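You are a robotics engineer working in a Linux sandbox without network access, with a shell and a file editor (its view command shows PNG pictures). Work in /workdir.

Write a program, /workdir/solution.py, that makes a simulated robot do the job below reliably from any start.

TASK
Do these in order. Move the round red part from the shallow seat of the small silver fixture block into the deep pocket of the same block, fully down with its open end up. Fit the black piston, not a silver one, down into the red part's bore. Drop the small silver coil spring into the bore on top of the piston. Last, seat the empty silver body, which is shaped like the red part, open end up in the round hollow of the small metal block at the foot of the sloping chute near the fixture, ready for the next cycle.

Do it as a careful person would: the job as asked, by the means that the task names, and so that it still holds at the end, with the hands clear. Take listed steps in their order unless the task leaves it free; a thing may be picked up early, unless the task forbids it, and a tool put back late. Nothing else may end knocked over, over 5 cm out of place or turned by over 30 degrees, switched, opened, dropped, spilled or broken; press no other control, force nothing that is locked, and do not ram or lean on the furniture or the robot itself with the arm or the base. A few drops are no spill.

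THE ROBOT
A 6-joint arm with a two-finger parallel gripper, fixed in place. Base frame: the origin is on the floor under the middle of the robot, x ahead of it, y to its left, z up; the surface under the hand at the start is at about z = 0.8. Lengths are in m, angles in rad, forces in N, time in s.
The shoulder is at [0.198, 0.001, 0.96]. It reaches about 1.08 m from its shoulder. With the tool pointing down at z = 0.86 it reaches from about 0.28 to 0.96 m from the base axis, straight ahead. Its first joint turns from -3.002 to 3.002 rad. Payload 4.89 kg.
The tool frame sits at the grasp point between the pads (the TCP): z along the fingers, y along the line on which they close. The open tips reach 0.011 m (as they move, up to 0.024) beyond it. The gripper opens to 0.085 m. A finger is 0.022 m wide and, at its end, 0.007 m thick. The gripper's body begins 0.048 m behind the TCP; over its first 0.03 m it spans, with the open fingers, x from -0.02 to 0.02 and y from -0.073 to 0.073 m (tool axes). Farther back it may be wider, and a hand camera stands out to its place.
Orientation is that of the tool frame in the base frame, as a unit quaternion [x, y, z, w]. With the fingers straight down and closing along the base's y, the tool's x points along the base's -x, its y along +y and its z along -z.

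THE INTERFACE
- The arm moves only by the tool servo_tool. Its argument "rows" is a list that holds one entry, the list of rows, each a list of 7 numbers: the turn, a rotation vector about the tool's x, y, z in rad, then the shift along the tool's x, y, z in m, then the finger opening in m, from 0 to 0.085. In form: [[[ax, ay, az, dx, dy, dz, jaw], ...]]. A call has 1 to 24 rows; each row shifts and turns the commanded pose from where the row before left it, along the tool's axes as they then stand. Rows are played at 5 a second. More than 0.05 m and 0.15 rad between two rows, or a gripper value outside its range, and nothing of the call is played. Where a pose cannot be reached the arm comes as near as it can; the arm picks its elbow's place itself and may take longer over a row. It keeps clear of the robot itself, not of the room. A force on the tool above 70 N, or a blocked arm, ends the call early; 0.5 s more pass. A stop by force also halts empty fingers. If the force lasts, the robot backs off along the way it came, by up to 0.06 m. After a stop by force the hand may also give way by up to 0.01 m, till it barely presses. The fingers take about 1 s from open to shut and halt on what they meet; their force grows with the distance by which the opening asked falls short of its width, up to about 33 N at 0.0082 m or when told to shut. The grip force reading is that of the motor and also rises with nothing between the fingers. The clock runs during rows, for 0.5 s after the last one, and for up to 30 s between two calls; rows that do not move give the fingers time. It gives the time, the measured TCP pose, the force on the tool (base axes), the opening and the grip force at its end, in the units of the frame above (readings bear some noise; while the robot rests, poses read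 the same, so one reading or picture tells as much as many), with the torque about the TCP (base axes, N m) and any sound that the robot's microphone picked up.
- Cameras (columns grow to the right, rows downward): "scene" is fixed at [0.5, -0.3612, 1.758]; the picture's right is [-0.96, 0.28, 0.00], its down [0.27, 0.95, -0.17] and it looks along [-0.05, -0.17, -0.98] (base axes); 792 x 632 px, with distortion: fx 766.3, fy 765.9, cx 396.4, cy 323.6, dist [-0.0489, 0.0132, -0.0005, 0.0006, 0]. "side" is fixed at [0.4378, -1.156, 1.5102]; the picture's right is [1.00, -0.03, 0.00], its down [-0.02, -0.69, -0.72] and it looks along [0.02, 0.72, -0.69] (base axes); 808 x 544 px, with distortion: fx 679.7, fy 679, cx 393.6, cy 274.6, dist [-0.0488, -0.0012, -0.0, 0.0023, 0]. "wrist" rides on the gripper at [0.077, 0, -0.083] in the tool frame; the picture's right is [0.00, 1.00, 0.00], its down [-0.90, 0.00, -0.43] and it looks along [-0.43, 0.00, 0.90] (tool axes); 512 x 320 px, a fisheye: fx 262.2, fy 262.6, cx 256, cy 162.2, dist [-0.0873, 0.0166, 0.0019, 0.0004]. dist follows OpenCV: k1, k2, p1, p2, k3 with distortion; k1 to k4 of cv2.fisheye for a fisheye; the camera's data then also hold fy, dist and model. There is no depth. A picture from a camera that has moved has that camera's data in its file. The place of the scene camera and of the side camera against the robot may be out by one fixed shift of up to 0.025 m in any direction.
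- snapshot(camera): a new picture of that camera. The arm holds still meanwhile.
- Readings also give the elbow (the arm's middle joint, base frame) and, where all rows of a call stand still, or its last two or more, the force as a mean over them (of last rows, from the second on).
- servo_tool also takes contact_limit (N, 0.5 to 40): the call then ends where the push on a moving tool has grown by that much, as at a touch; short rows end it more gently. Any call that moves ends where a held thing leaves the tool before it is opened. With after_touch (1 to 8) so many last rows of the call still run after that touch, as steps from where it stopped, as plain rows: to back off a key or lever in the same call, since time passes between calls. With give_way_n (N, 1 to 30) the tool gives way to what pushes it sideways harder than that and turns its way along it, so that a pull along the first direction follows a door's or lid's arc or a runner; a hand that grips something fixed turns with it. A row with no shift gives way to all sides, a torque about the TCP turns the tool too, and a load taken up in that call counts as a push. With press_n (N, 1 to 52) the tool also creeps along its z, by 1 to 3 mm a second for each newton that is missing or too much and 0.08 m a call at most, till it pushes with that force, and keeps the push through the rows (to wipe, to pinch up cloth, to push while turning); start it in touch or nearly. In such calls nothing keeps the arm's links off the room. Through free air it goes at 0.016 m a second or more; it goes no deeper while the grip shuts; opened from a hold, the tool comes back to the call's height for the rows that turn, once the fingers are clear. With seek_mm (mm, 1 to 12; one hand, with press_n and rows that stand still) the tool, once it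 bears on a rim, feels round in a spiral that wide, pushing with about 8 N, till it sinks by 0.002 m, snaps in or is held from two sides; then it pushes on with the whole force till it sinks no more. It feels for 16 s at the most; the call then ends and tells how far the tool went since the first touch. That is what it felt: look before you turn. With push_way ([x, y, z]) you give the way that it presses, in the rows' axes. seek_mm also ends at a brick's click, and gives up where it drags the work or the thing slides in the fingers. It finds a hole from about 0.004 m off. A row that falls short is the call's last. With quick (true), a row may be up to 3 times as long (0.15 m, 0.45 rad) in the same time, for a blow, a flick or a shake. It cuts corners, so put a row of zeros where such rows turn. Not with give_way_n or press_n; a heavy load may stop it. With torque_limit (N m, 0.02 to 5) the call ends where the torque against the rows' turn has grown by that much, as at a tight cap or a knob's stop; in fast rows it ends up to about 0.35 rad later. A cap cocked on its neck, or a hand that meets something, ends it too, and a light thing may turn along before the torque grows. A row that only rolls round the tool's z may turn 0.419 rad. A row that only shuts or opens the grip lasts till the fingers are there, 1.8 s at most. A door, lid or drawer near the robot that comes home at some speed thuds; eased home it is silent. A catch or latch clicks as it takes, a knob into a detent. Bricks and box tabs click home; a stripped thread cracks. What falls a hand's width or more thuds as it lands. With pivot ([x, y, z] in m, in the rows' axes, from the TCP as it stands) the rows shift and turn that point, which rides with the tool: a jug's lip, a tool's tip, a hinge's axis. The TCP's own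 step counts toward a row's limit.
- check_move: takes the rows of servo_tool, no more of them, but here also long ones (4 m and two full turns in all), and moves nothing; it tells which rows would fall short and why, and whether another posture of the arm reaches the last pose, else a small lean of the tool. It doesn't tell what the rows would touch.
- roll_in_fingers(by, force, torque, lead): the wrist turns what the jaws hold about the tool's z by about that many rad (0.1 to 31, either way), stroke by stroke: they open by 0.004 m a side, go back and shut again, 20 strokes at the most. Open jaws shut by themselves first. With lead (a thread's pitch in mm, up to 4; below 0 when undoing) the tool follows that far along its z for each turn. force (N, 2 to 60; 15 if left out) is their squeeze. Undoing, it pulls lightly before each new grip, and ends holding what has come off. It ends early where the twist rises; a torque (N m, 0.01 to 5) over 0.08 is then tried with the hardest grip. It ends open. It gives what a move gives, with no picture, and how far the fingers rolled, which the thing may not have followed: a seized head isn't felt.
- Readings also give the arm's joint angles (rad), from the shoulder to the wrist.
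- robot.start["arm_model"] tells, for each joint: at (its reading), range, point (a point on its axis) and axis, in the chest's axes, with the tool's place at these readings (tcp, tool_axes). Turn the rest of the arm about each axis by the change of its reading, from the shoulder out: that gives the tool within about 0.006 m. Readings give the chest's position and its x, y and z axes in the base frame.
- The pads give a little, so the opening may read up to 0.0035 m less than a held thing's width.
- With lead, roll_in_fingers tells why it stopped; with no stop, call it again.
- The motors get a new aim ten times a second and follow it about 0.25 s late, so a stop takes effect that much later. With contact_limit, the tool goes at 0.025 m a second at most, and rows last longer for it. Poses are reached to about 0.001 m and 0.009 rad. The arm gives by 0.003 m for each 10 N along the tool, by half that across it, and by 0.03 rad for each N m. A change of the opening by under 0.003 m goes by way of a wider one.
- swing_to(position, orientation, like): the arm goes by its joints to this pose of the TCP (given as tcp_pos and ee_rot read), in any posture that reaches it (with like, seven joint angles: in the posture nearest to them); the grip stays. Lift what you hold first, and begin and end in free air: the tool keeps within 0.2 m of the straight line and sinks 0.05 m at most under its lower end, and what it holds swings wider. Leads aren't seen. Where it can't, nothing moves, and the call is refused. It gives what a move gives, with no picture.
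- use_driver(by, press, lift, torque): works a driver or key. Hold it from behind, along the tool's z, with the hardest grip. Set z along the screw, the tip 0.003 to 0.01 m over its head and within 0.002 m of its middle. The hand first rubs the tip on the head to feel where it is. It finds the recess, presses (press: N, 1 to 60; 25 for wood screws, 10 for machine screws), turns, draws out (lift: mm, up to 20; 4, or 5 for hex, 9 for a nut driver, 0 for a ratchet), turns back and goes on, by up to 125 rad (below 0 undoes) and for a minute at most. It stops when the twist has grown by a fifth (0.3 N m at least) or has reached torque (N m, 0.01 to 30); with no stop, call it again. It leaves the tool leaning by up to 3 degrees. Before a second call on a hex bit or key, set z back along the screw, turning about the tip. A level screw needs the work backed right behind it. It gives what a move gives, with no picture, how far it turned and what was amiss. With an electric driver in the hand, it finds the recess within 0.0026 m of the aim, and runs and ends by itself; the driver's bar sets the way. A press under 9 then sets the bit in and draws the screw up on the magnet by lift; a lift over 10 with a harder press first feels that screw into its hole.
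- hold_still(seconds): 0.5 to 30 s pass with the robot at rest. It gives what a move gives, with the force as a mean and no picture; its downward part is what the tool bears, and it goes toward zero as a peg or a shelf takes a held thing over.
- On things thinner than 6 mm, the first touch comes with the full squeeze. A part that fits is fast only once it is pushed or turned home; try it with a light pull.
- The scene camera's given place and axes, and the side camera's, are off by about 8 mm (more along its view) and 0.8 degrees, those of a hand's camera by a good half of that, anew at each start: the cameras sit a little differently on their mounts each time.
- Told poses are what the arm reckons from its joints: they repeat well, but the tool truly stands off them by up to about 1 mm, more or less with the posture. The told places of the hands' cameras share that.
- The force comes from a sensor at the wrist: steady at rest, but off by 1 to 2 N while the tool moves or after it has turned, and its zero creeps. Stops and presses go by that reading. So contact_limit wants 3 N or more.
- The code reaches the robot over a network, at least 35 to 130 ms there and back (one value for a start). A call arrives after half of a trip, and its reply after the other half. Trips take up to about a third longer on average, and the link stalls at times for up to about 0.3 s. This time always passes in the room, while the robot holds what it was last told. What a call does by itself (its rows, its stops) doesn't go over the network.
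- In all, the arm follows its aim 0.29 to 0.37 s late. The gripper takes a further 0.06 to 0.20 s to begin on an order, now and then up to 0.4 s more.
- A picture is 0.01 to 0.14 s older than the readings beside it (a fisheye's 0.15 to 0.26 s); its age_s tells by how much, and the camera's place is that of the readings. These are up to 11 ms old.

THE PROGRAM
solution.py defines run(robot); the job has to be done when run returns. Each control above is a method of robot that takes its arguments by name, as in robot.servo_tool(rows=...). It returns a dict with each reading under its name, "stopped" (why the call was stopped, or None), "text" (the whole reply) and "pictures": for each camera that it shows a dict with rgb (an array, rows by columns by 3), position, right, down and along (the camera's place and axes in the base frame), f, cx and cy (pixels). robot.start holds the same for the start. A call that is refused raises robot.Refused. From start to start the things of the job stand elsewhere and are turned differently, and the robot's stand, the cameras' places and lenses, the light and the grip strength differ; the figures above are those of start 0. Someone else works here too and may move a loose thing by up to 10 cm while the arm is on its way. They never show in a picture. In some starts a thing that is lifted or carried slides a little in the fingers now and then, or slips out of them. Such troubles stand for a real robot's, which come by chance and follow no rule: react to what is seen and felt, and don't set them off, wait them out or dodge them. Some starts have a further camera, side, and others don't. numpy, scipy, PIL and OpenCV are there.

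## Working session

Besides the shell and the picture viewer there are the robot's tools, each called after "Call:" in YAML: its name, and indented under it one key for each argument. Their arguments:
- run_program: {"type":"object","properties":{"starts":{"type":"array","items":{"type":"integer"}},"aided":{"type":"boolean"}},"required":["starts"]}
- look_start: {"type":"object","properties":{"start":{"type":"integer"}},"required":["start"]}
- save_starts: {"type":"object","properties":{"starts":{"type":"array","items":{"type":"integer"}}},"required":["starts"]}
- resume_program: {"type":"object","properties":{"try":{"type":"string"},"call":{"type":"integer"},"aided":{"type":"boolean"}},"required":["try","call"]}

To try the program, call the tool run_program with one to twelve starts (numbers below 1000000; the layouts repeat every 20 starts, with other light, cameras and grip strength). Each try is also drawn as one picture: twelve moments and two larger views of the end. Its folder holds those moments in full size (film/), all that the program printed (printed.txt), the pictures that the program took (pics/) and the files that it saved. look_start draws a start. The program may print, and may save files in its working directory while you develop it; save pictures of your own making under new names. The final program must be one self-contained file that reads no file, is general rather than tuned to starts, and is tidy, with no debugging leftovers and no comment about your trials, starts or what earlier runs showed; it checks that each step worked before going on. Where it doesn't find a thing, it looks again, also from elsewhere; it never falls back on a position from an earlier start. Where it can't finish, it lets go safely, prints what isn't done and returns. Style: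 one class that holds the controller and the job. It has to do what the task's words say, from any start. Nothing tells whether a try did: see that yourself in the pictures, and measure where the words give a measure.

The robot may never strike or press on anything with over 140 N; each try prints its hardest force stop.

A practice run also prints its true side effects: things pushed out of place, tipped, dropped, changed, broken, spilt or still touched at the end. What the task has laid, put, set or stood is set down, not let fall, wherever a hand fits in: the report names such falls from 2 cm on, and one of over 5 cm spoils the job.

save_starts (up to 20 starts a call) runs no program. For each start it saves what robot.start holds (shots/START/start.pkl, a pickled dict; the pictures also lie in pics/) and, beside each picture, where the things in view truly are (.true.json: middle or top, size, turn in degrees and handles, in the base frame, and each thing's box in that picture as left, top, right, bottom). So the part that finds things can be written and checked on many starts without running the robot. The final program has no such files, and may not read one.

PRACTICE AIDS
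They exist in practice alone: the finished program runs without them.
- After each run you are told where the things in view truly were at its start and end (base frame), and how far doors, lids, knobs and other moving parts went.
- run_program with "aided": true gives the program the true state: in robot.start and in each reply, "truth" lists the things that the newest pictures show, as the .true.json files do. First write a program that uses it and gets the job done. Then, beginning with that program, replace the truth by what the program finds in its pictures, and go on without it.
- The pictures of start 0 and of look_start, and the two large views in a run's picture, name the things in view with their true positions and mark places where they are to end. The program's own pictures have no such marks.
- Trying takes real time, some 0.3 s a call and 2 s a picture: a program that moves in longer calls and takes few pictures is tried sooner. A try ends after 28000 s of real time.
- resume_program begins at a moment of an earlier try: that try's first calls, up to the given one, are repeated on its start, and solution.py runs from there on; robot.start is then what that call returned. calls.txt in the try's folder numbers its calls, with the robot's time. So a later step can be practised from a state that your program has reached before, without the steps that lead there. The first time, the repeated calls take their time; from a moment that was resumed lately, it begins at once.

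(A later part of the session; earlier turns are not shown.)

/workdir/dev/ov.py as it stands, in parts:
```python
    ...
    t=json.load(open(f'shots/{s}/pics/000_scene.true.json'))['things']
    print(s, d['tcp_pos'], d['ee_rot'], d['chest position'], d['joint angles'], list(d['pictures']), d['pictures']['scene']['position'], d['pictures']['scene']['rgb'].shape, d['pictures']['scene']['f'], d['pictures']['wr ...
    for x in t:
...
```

View /workdir/dev/ov_scene_0.png

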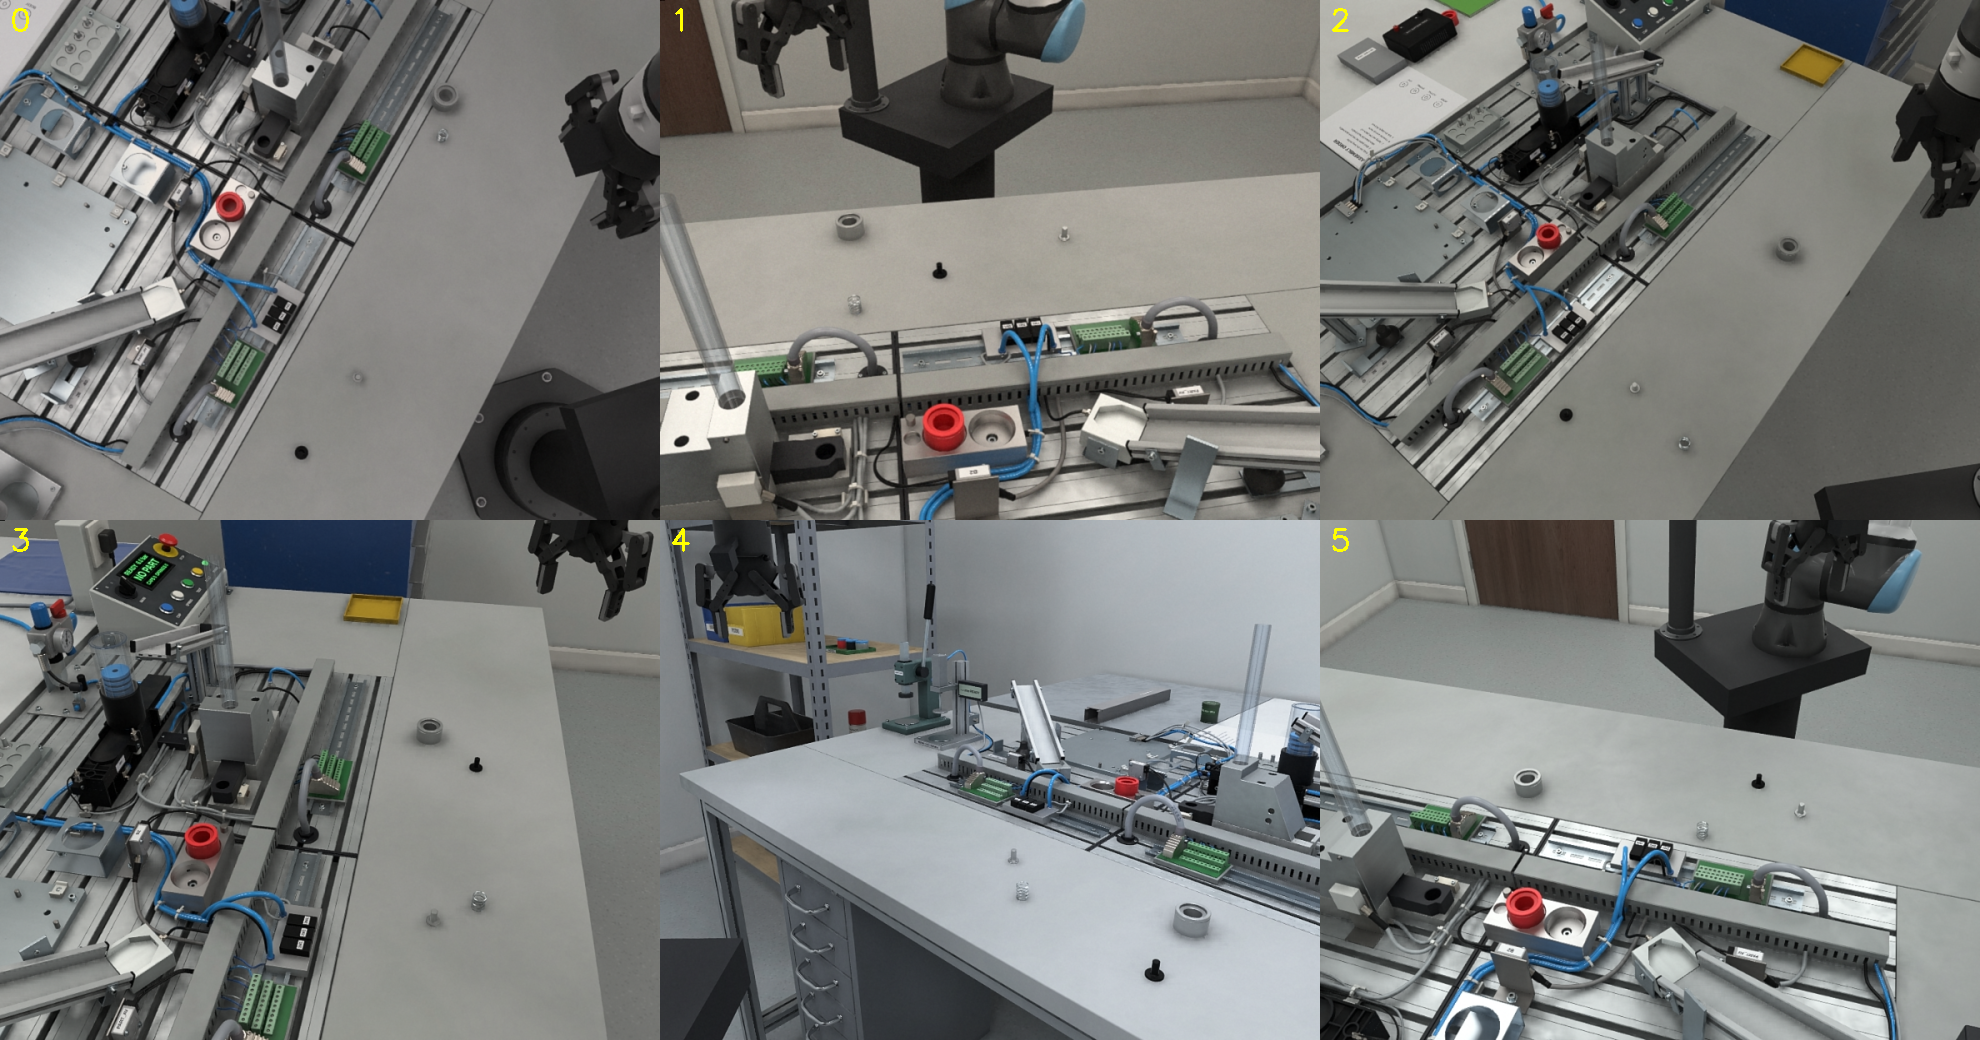

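View /workdir/dev/ov_scene_6.png

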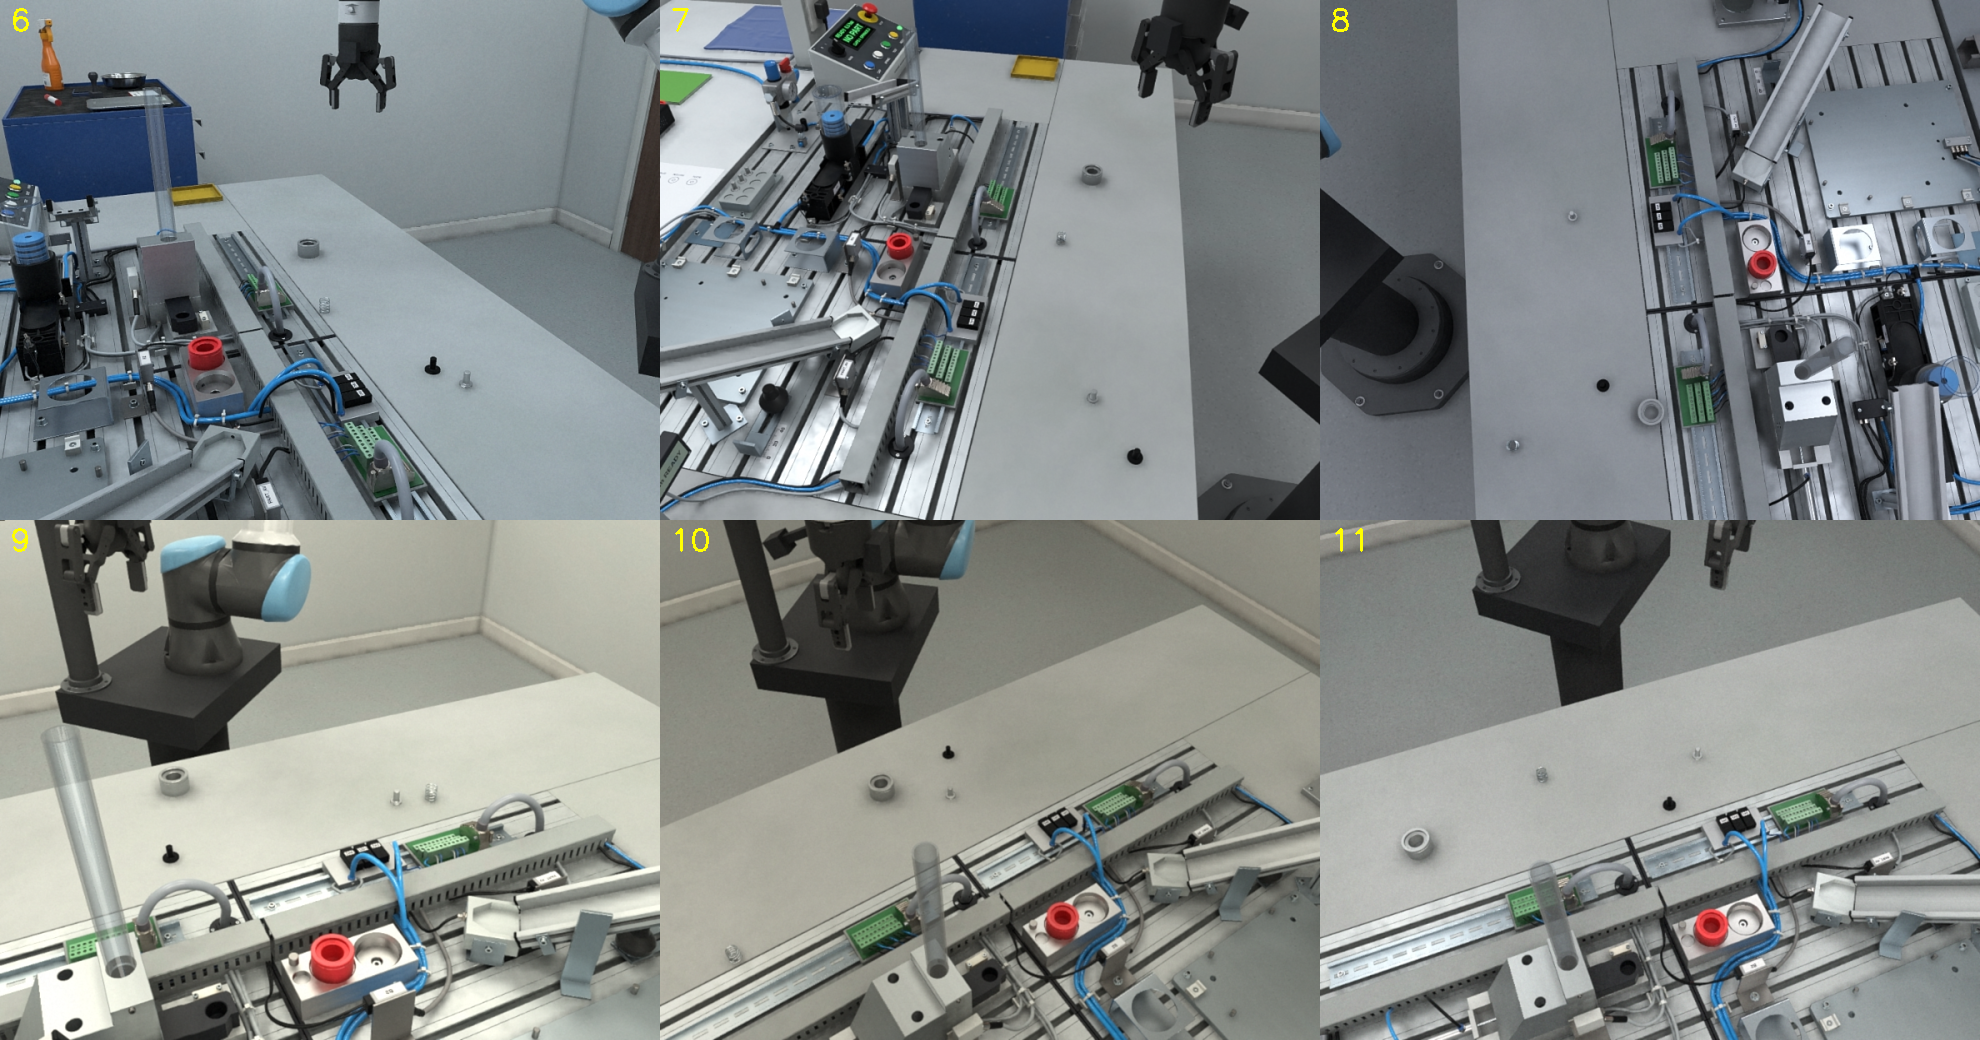

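View /workdir/dev/ov_scene_12.png

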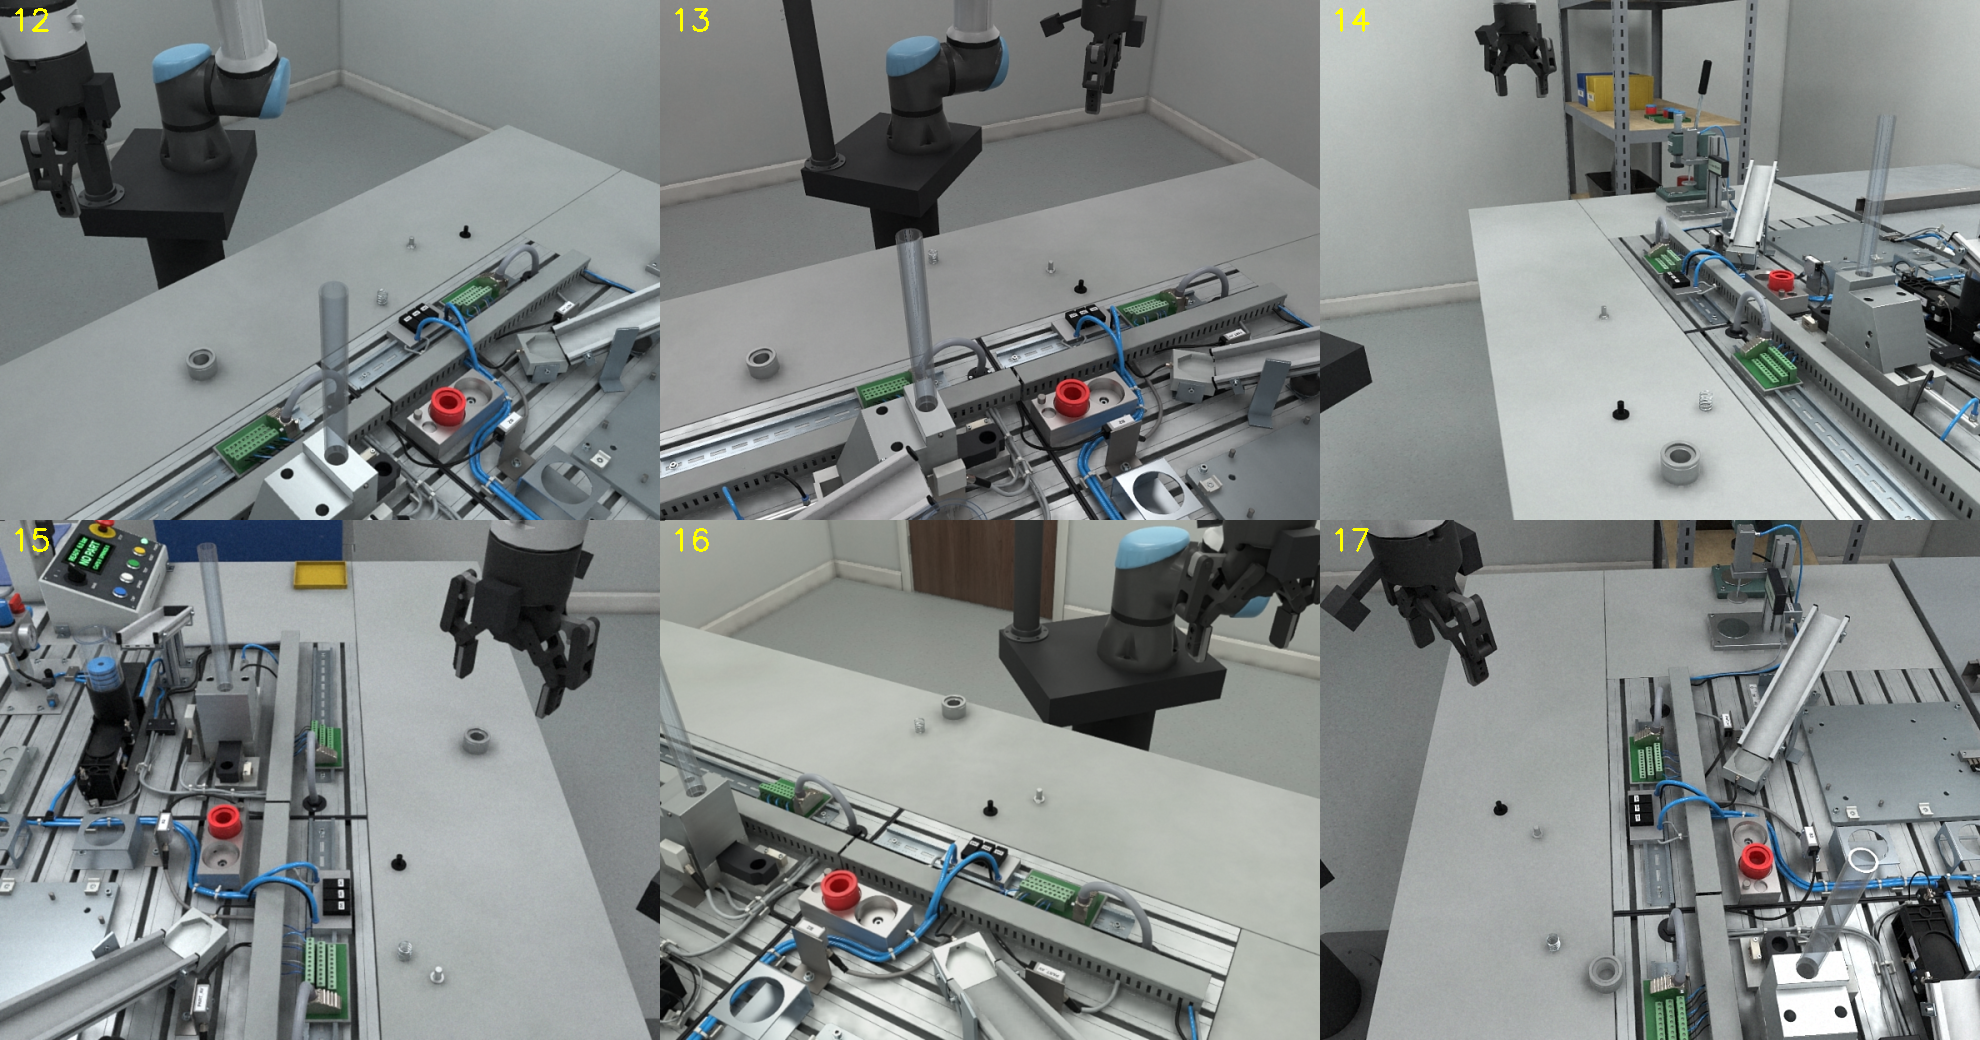

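```bash
cd /workdir; cat > dev/cam.py <<'E'
import numpy as np, cv2, json, pickle
def K(c): return np.array([[c['f'],0,c['cx']],[0,c.get('fy',c['f']),c['cy']],[0,0,1.]])
def Rm(c):
    R=np.array([c['right'],c['down'],c['along']],float).T
    u,_,v=np.linalg.svd(R); return u@v
def rays(c,px):
    px=np.asarray(px,float).reshape(-1,1,2)
    if c.get('model')=='fisheye': n=cv2.fisheye.undistortPoints(px,K(c),np.array(c['dist'],float))
    else: n=cv2.undistortPoints(px,K(c),np.array(c['dist'],float))
    n=np.c_[n.reshape(-1,2),np.ones(len(px))]
    d=n@Rm(c).T
    return d/np.linalg.norm(d,axis=1,keepdims=True)
def proj(c,P):
    P=np.asarray(P,float); sh=P.shape[:-1]
    q=(P.reshape(-1,3)-np.array(c['position']))@Rm(c)
    k=c['dist']
    if c.get('model')=='fisheye':
        r=np.hypot(q[:,0],q[:,1])+1e-12; th=np.arctan2(r,q[:,2]); t2=th*th
        s=th*(1+t2*(k[0]+t2*(k[1]+t2*(k[2]+t2*k[3]))))/r
        x,y=q[:,0]*s,q[:,1]*s
    else:
        a,b=q[:,0]/q[:,2],q[:,1]/q[:,2]; r2=a*a+b*b; g=1+r2*(k[0]+r2*(k[1]+r2*k[4]))
        x=a*g+2*k[2]*a*b+k[3]*(r2+2*a*a); y=b*g+k[2]*(r2+2*b*b)+2*k[3]*a*b
    return np.stack([c['f']*x+c['cx'],c['fy']*y+c['cy']],-1).reshape(*sh,2)
def tri(obs):
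    A=np.zeros((3,3));b=np.zeros(3)
    for c,px in obs:
        d=rays(c,px)[0]; M=np.eye(3)-np.outer(d,d); A+=M; b+=M@np.array(c['position'])
    return np.linalg.solve(A,b)
def onz(c,px,z):
    d=rays(c,px); p=np.array(c['position']); return p+d*((z-p[2])/d[:,2])[:,None]
def load(p):
    c=json.load(open(p.replace('.png','.json'))); c['rgb']=cv2.imread(p)[...,::-1].copy(); return c
def start(s): return pickle.load(open(f'/workdir/shots/{s}/start.pkl','rb'))
def truth(s):
    import glob
    T={}
    for f in glob.glob(f'/workdir/shots/{s}/pics/*.true.json'):
        for t in json.load(open(f))['things']: T[t['name']]=t
    return T
E
cd dev; python3 -c "
from cam import *
p=start(0)['pictures']
b=tri([(p['scene'],(338,97)),(p['side'],(390,433))]); print('tube base',b)
r=tri([(p['scene'],(276,249)),(p['side'],(489,368))]); print('red',r)
d=rays(p['side'],(389,284))[0]; o=p['side']['position']; t=(b[1]-o[1])/d[1]; print('top',o+d*t)
L=[]
for s,(x,y) in [(1,(380,520)),(9,(430,530)),(16,(240,460)),(1,(560,510)),(9,(610,500)),(16,(370,540))]:
    im=start(s)['pictures']['scene']['rgb'][y-60:y+60,x-80:x+80,::-1]
    L.append(cv2.resize(im,None,fx=4,fy=4,interpolation=cv2.INTER_CUBIC))
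cv2.imwrite('a.png',np.vstack([np.hstack(L[:3]),np.hstack(L[3:])]))
N={}
for s in range(20):
    T=truth(s); r=np.array(T['red disc part']['centre'])
    for k,t in T.items():
        c=np.array(t.get('centre',t.get('top')))-[r[0],r[1],0]
        N.setdefault(k,[]).append([round((c[0]+c[1])*.70711,3),round((c[1]-c[0])*.70711,3),round(c[2],3)])
for k in N: print(k,np.array(N[k]).min(0),np.array(N[k]).max(0),np.array(N[k]).mean(0))
"
```

```text
tube base [ 0.44750779 -0.77740509  0.93172421]
red [ 0.5692465  -0.64263528  0.8612861 ]
top [ 0.44530511 -0.77740509  1.13930351]
red disc part [0.    0.    0.839] [0.    0.    0.839] [0.    0.    0.839]
deep fixture pocket [ 0.047 -0.001  0.814] [0.048 0.    0.814] [ 4.73e-02 -7.00e-04  8.14e-01]
wide plastic piston [-0.258  0.216  0.809] [0.337 0.434 0.809] [0.0546  0.29625 0.809  ]
bore of the red disc part [0.    0.    0.829] [0.    0.    0.829] [0.    0.    0.829]
coil spring [-0.362  0.197  0.806] [0.251 0.408 0.806] [-0.04925  0.28265  0.806  ]
wide-bore cylinder body [-0.335  0.197  0.812] [-0.058  0.427  0.812] [-0.21895  0.2976   0.812  ]
pick-up nest [ 0.171 -0.017  0.83 ] [ 0.171 -0.017  0.83 ] [ 0.171 -0.017  0.83 ]
upper coils [-0.269  0.208  0.814] [0.175 0.408 0.814] [-0.048       0.29445455  0.814     ]
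spring feeder slide [-0.169 -0.009  0.826] [-0.169 -0.009  0.826] [-0.169 -0.009  0.826]
narrow aluminium piston [0.011 0.247 0.809] [0.279 0.387 0.809] [0.14966667 0.29933333 0.809     ]
height probe [ 0.525 -0.05   0.897] [ 0.525 -0.05   0.897] [ 0.525 -0.05   0.897]
clamp knob [ 0.3   -0.085  0.818] [ 0.3   -0.085  0.818] [ 0.3   -0.085  0.818]
```

View /workdir/dev/a.png

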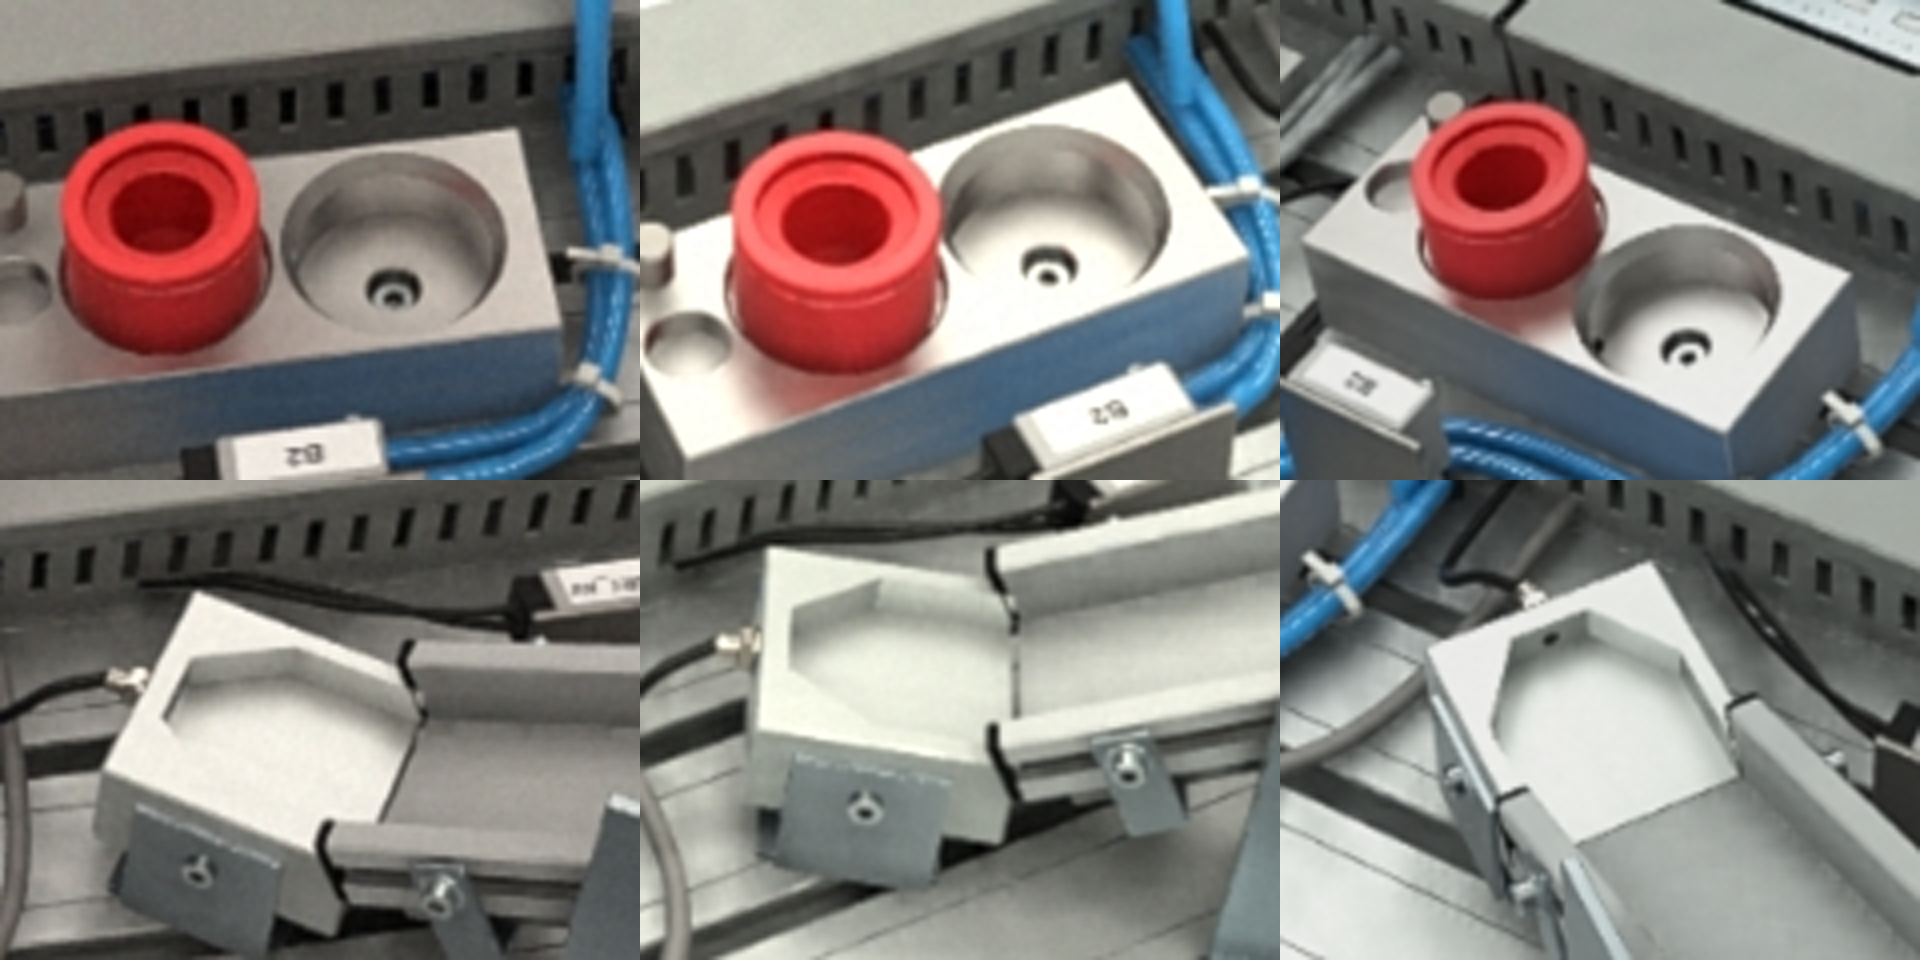

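```bash
cd /workdir; cat > dev/base.py <<'E'
import numpy as np, pickle
from scipy.spatial.transform import Rotation as Rot

def down(h):
    h=np.radians(h); c,s=np.cos(h),np.sin(h)
    return np.array([[c,s,0],[s,-c,0],[0,0,-1.]])

class B:
    def __init__(s,robot):
        s.r=robot; s.last=robot.start; s.jaw=0.085; s.log=[]
    def pose(s):
        return np.array(s.last['tcp_pos']),Rot.from_quat(s.last['ee_rot']).as_matrix()
    def go(s,p,R=None,jaw=None,step=0.04,still=1,**kw):
        if jaw is not None: s.jaw=jaw
        p0,R0=s.pose(); p=np.array(p,float)
        if R is None: R=R0
        rv=Rot.from_matrix(R0.T@R).as_rotvec()
        n=int(max(1,np.ceil(np.linalg.norm(p-p0)/step),np.ceil(np.linalg.norm(rv)/0.14)))
        rows=[];Rc=R0
        for i in range(n):
            rows.append([*map(float,rv/n),*map(float,Rc.T@(p-p0)/n),s.jaw]); Rc=Rc@Rot.from_rotvec(rv/n).as_matrix()
        rows+=[[0,0,0,0,0,0,s.jaw]]*still
        for i in range(0,len(rows),24):
            s.last=s.r.servo_tool(rows=[rows[i:i+24]],**kw)
            if s.last['stopped']: break
        q,Q=s.pose()
        print('go',p.round(4),'err mm',((q-p)*1e3).round(1),'rot mrad',(Rot.from_matrix(Q@R.T).as_rotvec()*1e3).round(1),'F',s.last['wrist_force'],s.last['wrist_torque'],'open',s.last['opening'],s.last['finger_force'],'t',s.last['t'],s.last['stopped'],list(s.last.get('pictures',{})))
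        return s.last
    def grip(s,jaw,n=2):
        s.jaw=jaw; s.last=s.r.servo_tool(rows=[[[0,0,0,0,0,0,jaw]]*n])
        print('grip',s.last['tcp_pos'],s.last['wrist_force'],s.last['wrist_torque'],s.last['opening'],s.last['finger_force'],s.last['stopped'])
    def snap(s,tag,cam='wrist'):
        o=s.r.snapshot(camera=cam); c=dict(o['pictures'][cam]); c['tag']=tag
        c['tcp_pos']=o.get('tcp_pos',s.last['tcp_pos']); c['ee_rot']=o.get('ee_rot',s.last['ee_rot']); c['truth']=o.get('truth')
        s.log.append(c); return o
    def save(s): pickle.dump(s.log,open('log.pkl','wb'))
E
cat dev/base.py > solution.py; cat >> solution.py <<'E'
def run(robot):
    b=B(robot)
    T={t['name']:t for t in robot.start['truth']}
    print(T)
    r=np.array(T['red disc part']['centre']); r[2]=0
    U=np.array([.70711,.70711,0]);V=np.array([-.70711,.70711,0]);Z=np.array([0,0,1.])
    S=lambda u,v,z:r+U*u+V*v+Z*z
    b.go(S(0.03,0.25,1.05),down(135)); print(b.last['text'])
    o=b.snap('far'); print(o['text'], list(o))
    b.go(S(0.03,0,1.0),down(135)); b.snap('mid')
    for h in (195,135,45,-30):
        b.go(S(0.025,0,0.90),down(h)); b.snap('fix%d'%h)
    b.snap('side','side')
    b.go(S(0.171,-0.017,0.95),down(135))
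    for h in (100,189,260):
        b.go(S(0.171,-0.017,0.90),down(h)); b.snap('nest%d'%h)
    b.snap('side','side')
    b.go(S(0.1,0.25,0.97),down(135))
    for n in ('wide plastic piston','coil spring','wide-bore cylinder body'):
        c=np.array(T[n]['centre'])
        b.go([c[0],c[1],0.95],down(135)); b.snap(n)
        b.go([c[0],c[1],0.86],down(135)); b.snap(n)
        b.go([c[0],c[1],0.95],down(135))
    b.save()
E
```

```text
(no output)
```

Call:
run_program:
  starts: [0]
  aided: true

```text
start 0: the program ran to its end; ended at 51 s after 37 calls; force stops 0; side effects: none; picture: runs/002_start0/film.png
truly, at the start (base frame, m): red disc part middle [0.57, -0.647, 0.839], turned -135.0 degrees; deep fixture pocket top [0.604, -0.614, 0.814], turned -135.0 degrees; wide plastic piston middle [0.567, -0.269, 0.809], turned 54.0 degrees; bore of the red disc part top [0.57, -0.647, 0.829], turned -135.0 degrees; coil spring middle [0.221, -0.678, 0.806], turned -124.0 degrees; wide-bore cylinder body middle [0.198, -0.738, 0.812], turned -34.0 degrees; pick-up nest top [0.703, -0.538, 0.83], turned 9.0 degrees; upper coils middle [0.221, -0.678, 0.814], slid to 0.0 (shut 0.0, open 0.008)
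truly, at the end (base frame, m): red disc part middle [0.57, -0.647, 0.839], turned -135.0 degrees; deep fixture pocket top [0.604, -0.614, 0.814], turned -135.0 degrees; wide plastic piston middle [0.475, -0.304, 0.809], turned 58.0 degrees; bore of the red disc part top [0.57, -0.647, 0.829], turned -135.0 degrees; coil spring middle [0.221, -0.678, 0.806], turned -124.0 degrees; wide-bore cylinder body middle [0.198, -0.738, 0.812], turned -34.0 degrees; pick-up nest top [0.703, -0.538, 0.83], turned 9.0 degrees; upper coils middle [0.221, -0.678, 0.814], slid to 0.0 (shut 0.0, open 0.008); spring feeder slide middle [0.457, -0.774, 0.826], slid to 0.0 (shut 0.0, open 0.066); cap pusher middle [0.471, -1.01, 0.849], slid to 0.0 (shut 0.0, open 0.083); end cap middle [0.549, -0.936, 0.936], turned -135.0 degrees; end cap middle [0.549, -0.936, 0.927], turned -135.0 degrees; end cap middle [0.549, -0.936, 0.918], turned -135.0 degrees; end cap middle [0.549, -0.936, 0.91], turned -135.0 degrees; end cap middle [0.549, -0.936, 0.901], turned -135.0 degrees
truly, parts that move: upper coils slides from 0 (shut) to 8 (open) mm: 0 at the start, 0 to 0 on the way, 0 at the end; spring feeder slide slides from 0 (shut) to 66 (open) mm: 0 at the start, 0 to 0 on the way, 0 at the end; clamp knob turns from 0 (shut) to 180 (open) degrees: 0 at the start, 0 to 0 on the way, 0 at the end; slotted stop bar slides from 0 (shut) to 40 (open) mm: 0 at the start, 0 to 0 on the way, 0 at the end; height probe slides from 0 (shut) to 64 (open) mm: 0 at the start, 0 to 0 on the way, 0 at the end; cap pusher slides from 0 (shut) to 83 (open) mm: 0 at the start, 0 to 0 on the way, 0 at the end
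 -0.6293  0.9   ] err mm [ 0.  -0.2 -0.1] rot mrad [-0.8 -1.8 -0.5] F [-3.1, 2.4, -0.8] [-0.34, -0.42, 0.0] open 0.0851 0.0 t 10.0 None []
go [ 0.5877 -0.6293  0.9   ] err mm [ 0.2 -0.1 -0.1] rot mrad [0.  0.  3.1] F [-8.0, 4.0, -2.1] [-0.55, -1.11, -0.04] open 0.0851 0.0 t 13.4 None []
go [ 0.5877 -0.6293  0.9   ] err mm [ 0.2 -0.1  0. ] rot mrad [ 3.9 -1.   1.6] F [-8.4, 4.5, -1.7] [-0.61, -1.16, -0.04] open 0.0851 0.1 t 16.4 None []
go [ 0.7029 -0.5381  0.95  ] err mm [ 0.1 -0.8  1. ] rot mrad [-3.8 -9.2 -5. ] F [-3.9, 1.4, -0.8] [-0.19, -0.55, -0.02] open 0.0851 0.2 t 21.7 None []
go [ 0.7029 -0.5381  0.9   ] err mm [-0.5  0.2  0. ] rot mrad [1.3 1.5 2.4] F [-5.6, 3.0, -1.4] [-0.43, -0.76, 0.01] open 0.0851 0.1 t 23.6 None []
go [ 0.7029 -0.5381  0.9   ] err mm [-0.4  0.4  0.2] rot mrad [-4.3  3.7  1.1] F [0.2, -0.4, 0.7] [0.06, 0.04, 0.02] open 0.0851 0.1 t 27.0 None []
go [ 0.7029 -0.5381  0.9   ] err mm [ 0.3  0.  -0.4] rot mrad [ 0.   0.  -2.4] F [5.6, -3.2, 2.3] [0.44, 0.81, 0.02] open 0.0851 0.0 t 29.8 None []
go [ 0.4639 -0.3995  0.97  ] err mm [ 0.3 -0.7  0.8] rot mrad [-0.8 -1.8 -0.5] F [-2.9, 1.7, -0.3] [-0.21, -0.41, 0.0] open 0.0851 0.1 t 34.1 None []
go [ 0.567 -0.269  0.95 ] err mm [-0.1  0.4  0. ] rot mrad [3.4 2.9 1.4] F [-3.9, 1.7, -0.5] [-0.23, -0.53, 0.0] open 0.0851 0.1 t 36.1 None []
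go [ 0.567 -0.269  0.86 ] err mm [-0.3  0.3  0. ] rot mrad [-4.5 -0.3  1.4] F [-2.8, 1.9, 0.1] [-0.24, -0.38, -0.01] open 0.0851 0.2 t 37.7 None []
go [ 0.567 -0.269  0.95 ] err mm [-0.4 -0.9  0.1] rot mrad [ 5.5 -2.3  1.4] F [-3.0, 1.6, -1.0] [-0.21, -0.42, -0.02] open 0.0851 0.1 t 39.3 None []
go [ 0.221 -0.678  0.95 ] err mm [-1.4  0.8  0.7] rot mrad [ 1.1 -2.6 -6.8] F [-2.7, 1.7, -0.3] [-0.25, -0.36, 0.0] open 0.0851 0.1 t 43.0 None []
go [ 0.221 -0.678  0.86 ] err mm [-0.7  0.3 -0.3] rot mrad [0.4 6.3 1.4] F [-3.4, 1.8, 0.1] [-0.26, -0.45, 0.0] open 0.0851 0.1 t 44.6 None []
go [ 0.221 -0.678  0.95 ] err mm [0.3 0.  0.8] rot mrad [-3.4 -2.9  1.4] F [-2.9, 2.0, -1.3] [-0.28, -0.4, -0.03] open 0.0851 0.1 t 46.2 None []
go [ 0.198 -0.738  0.95 ] err mm [-0.3 -0.1 -1. ] rot mrad [-0.8 -1.8  1.4] F [-3.0, 2.2, -0.6] [-0.3, -0.4, 0.0] open 0.0851 0.1 t 47.6 None []
go [ 0.198 -0.738  0.86 ] err mm [0.1 0.5 0.8] rot mrad [-3.4 -2.9  1.4] F [-3.4, 1.8, 0.1] [-0.25, -0.47, 0.01] open 0.0851 0.2 t 49.2 None []
go [ 0.198 -0.738  0.95 ] err mm [ 0.5 -0.8 -0.6] rot mrad [ 5.2  2.2 -6.8] F [-3.5, 1.7, -1.0] [-0.23, -0.47, -0.02] open 0.0851 0.1 t 50.8 None []
```

```bash
cd /workdir; ls runs/002_start0 runs/002_start0/*/; head -c 4500 runs/002_start0/printed.txt | tail -c 3200; cat > dev/mont.py <<'E'
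import sys,pickle,cv2,numpy as np
L=pickle.load(open(sys.argv[1]+'/log.pkl','rb'))
idx=[int(i) for i in sys.argv[2].split(',')]
sc=float(sys.argv[3]) if len(sys.argv)>3 else 1.8
nc=int(sys.argv[4]) if len(sys.argv)>4 else 2
ims=[]
for i in idx:
    im=cv2.resize(L[i]['rgb'][...,::-1],(int(512*sc),int(320*sc)),interpolation=cv2.INTER_CUBIC).copy()
    cv2.putText(im,f"{i} {L[i].get('tag')}",(5,20),0,.6,(0,255,255),1); ims.append(im)
while len(ims)%nc: ims.append(ims[0]*0)
cv2.imwrite('/workdir/dev/a.png',np.vstack([np.hstack(ims[i:i+nc]) for i in range(0,len(ims),nc)]))
E
python3 dev/mont.py runs/002_start0 0,1,2,3,4,5
```

```text
runs/002_start0:
calls.txt
film
film.png
log.pkl
pics
printed.txt
solution.py

runs/002_start0/film/:
00_0s.png
01_7s.png
02_13s.png
03_13s.png
04_22s.png
05_27s.png
06_34s.png
07_39s.png
08_45s.png
09_45s.png
10_51s.png
11_51s.png

runs/002_start0/pics/:
000_scene.json
000_scene.png
000_side.json
000_side.png
000_wrist.json
000_wrist.png
002_wrist.json
002_wrist.png
004_wrist.json
004_wrist.png
007_wrist.json
007_wrist.png
009_wrist.json
009_wrist.png
012_wrist.json
012_wrist.png
014_wrist.json
014_wrist.png
015_side.json
015_side.png
019_wrist.json
019_wrist.png
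022_wrist.json
022_wrist.png
024_wrist.json
024_wrist.png
025_side.json
025_side.png
029_wrist.json
029_wrist.png
031_wrist.json
031_wrist.png
035_wrist.json
035_wrist.png
038_wrist.json
038_wrist.png
041_wrist.json
041_wrist.png
043_wrist.json
043_wrist.png
 [-0.22, -0.57, -0.02] open 0.0851 0.0 t 2.4 None []
t: 2.4
tcp_pos: [0.4144, -0.4492, 1.0499]
ee_rot: [0.384, 0.923, -0.001, 0.0]
wrist_force: [-4.1, 1.5, -0.3]
wrist_torque: [-0.22, -0.57, -0.02]
opening: 0.0851
finger_force: 0.0
joint angles: [-1.138, 0.175, 0.0, 1.618, 1.794, 1.573, -0.351]
elbow: [0.0968, -0.0641, 1.378]
joints allow a turn about the tool's z of: [3.316, -2.618]
chest position: [0.0001, -0.0001, 0.9599]
chest axes: [[1.0, 0.0001, 0.0], [-0.0001, 1.0, 0.0], [0.0, 0.0, 1.0]]
taken ['stopped', 'text', 'taken', 'truth', 'pictures']
go [ 0.5912 -0.6258  1.    ] err mm [0.4 0.8 0.1] rot mrad [-1.8  0.8 -0.5] F [-3.7, 2.3, -0.9] [-0.34, -0.51, 0.01] open 0.0851 0.1 t 4.8 None []
go [ 0.5877 -0.6293  0.9   ] err mm [-0.3 -0.2 -0.6] rot mrad [3.4 4.5 1.1] F [1.7, -0.7, 1.0] [0.09, 0.24, 0.01] open 0.0851 0.1 t 7.4 None []
go [ 0.5877 -0.6293  0.9   ] err mm [ 0.  -0.2 -0.1] rot mrad [-0.8 -1.8 -0.5] F [-3.1, 2.4, -0.8] [-0.34, -0.42, 0.0] open 0.0851 0.0 t 10.0 None []
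go [ 0.5877 -0.6293  0.9   ] err mm [ 0.2 -0.1 -0.1] rot mrad [0.  0.  3.1] F [-8.0, 4.0, -2.1] [-0.55, -1.11, -0.04] open 0.0851 0.0 t 13.4 None []
go [ 0.5877 -0.6293  0.9   ] err mm [ 0.2 -0.1  0. ] rot mrad [ 3.9 -1.   1.6] F [-8.4, 4.5, -1.7] [-0.61, -1.16, -0.04] open 0.0851 0.1 t 16.4 None []
go [ 0.7029 -0.5381  0.95  ] err mm [ 0.1 -0.8  1. ] rot mrad [-3.8 -9.2 -5. ] F [-3.9, 1.4, -0.8] [-0.19, -0.55, -0.02] open 0.0851 0.2 t 21.7 None []
go [ 0.7029 -0.5381  0.9   ] err mm [-0.5  0.2  0. ] rot mrad [1.3 1.5 2.4] F [-5.6, 3.0, -1.4] [-0.43, -0.76, 0.01] open 0.0851 0.1 t 23.6 None []
go [ 0.7029 -0.5381  0.9   ] err mm [-0.4  0.4  0.2] rot mrad [-4.3  3.7  1.1] F [0.2, -0.4, 0.7] [0.06, 0.04, 0.02] open 0.0851 0.1 t 27.0 None []
go [ 0.7029 -0.5381  0.9   ] err mm [ 0.3  0.  -0.4] rot mrad [ 0.   0.  -2.4] F [5.6, -3.2, 2.3] [0.44, 0.81, 0.02] open 0.0851 0.0 t 29.8 None []
go [ 0.4639 -0.3995  0.97  ] err mm [ 0.3 -0.7  0.8] rot mrad [-0.8 -1.8 -0.5] F [-2.9, 1.7, -0.3] [-0.21, -0.41, 0.0] open 0.0851 0.1 t 34.1 None []
go [ 0.567 -0.269  0.95 ] err mm [-0.1  0.4  0. ] rot mrad [3.4 2.9 1.4] F [-3.9, 1.7, -0.5] [-0.23, -0.53, 0.0] open 0.0851 0.1 t 36.1 None []
go [ 0.567 -0.269  0.86 ] err mm [-0.3  0.3  0. ] rot mrad [-4.5 -0.3  1.4] F [-2.8, 1.9, 0.1] [-0.24, -0.38, -0.01] open 0.0851 0.2 t 37.7 None []
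go [ 0.567 -0.269  0.95 ] err mm [-0.4 -0.9  0.1] rot mrad [ 5.5 -2.3  1.4] F [-3.0, 1.6, -1.0] [-0.21, -0.42, -0.02] open 0.0851 0.1 t 39.3 None []
go [ 0.221 -0.678  0.95 ] err mm [-1.4  0.8  0.7] rot mrad [ 1.1 -2.6 -6.8] F [-2.7, 1.7, -0.3] [-0.25, -0.36, 0.0] open 0.0851 0.1 t 43.0 None []
go [ 0.221 -0.678  0.86 ] err mm [-0.7  0.3 -0.3] rot mrad [0.4 6.3 1.4] F [-3.4, 1.8, 0.1] [-0.26, -0.45, 0.0] open 0.0851 0.1 t 44.6 None []
go [ 0.221 -0.678  0.95 ] err mm [0.3 0.  0.8] rot mrad [-3.4 -2.9  1.4] F [-2.9, 2.0, -1.3] [-0.28, -0.4, -0.03] open 0.0851 0.1 t 46.2 None []
go [ 0.198 -0.738  0.95 ] err mm [-0.3 -0.1 -1. ] rot mrad [-0.8 -1.8  1.4] F [-3.0, 2.2, -0.6] [-0.3, -0.4, 0.0] open 0.0851 0.1 t 47.6 None []
go [ 0.198 -0.738  0.86 ] err mm [0.1 0.5 0.8] rot mrad [-3.4 -2.9  1.4] F [-3.4, 1.8, 0.1] [-0.25, -0.47, 0.01] open 0.0851 0.2 t 49.2
```

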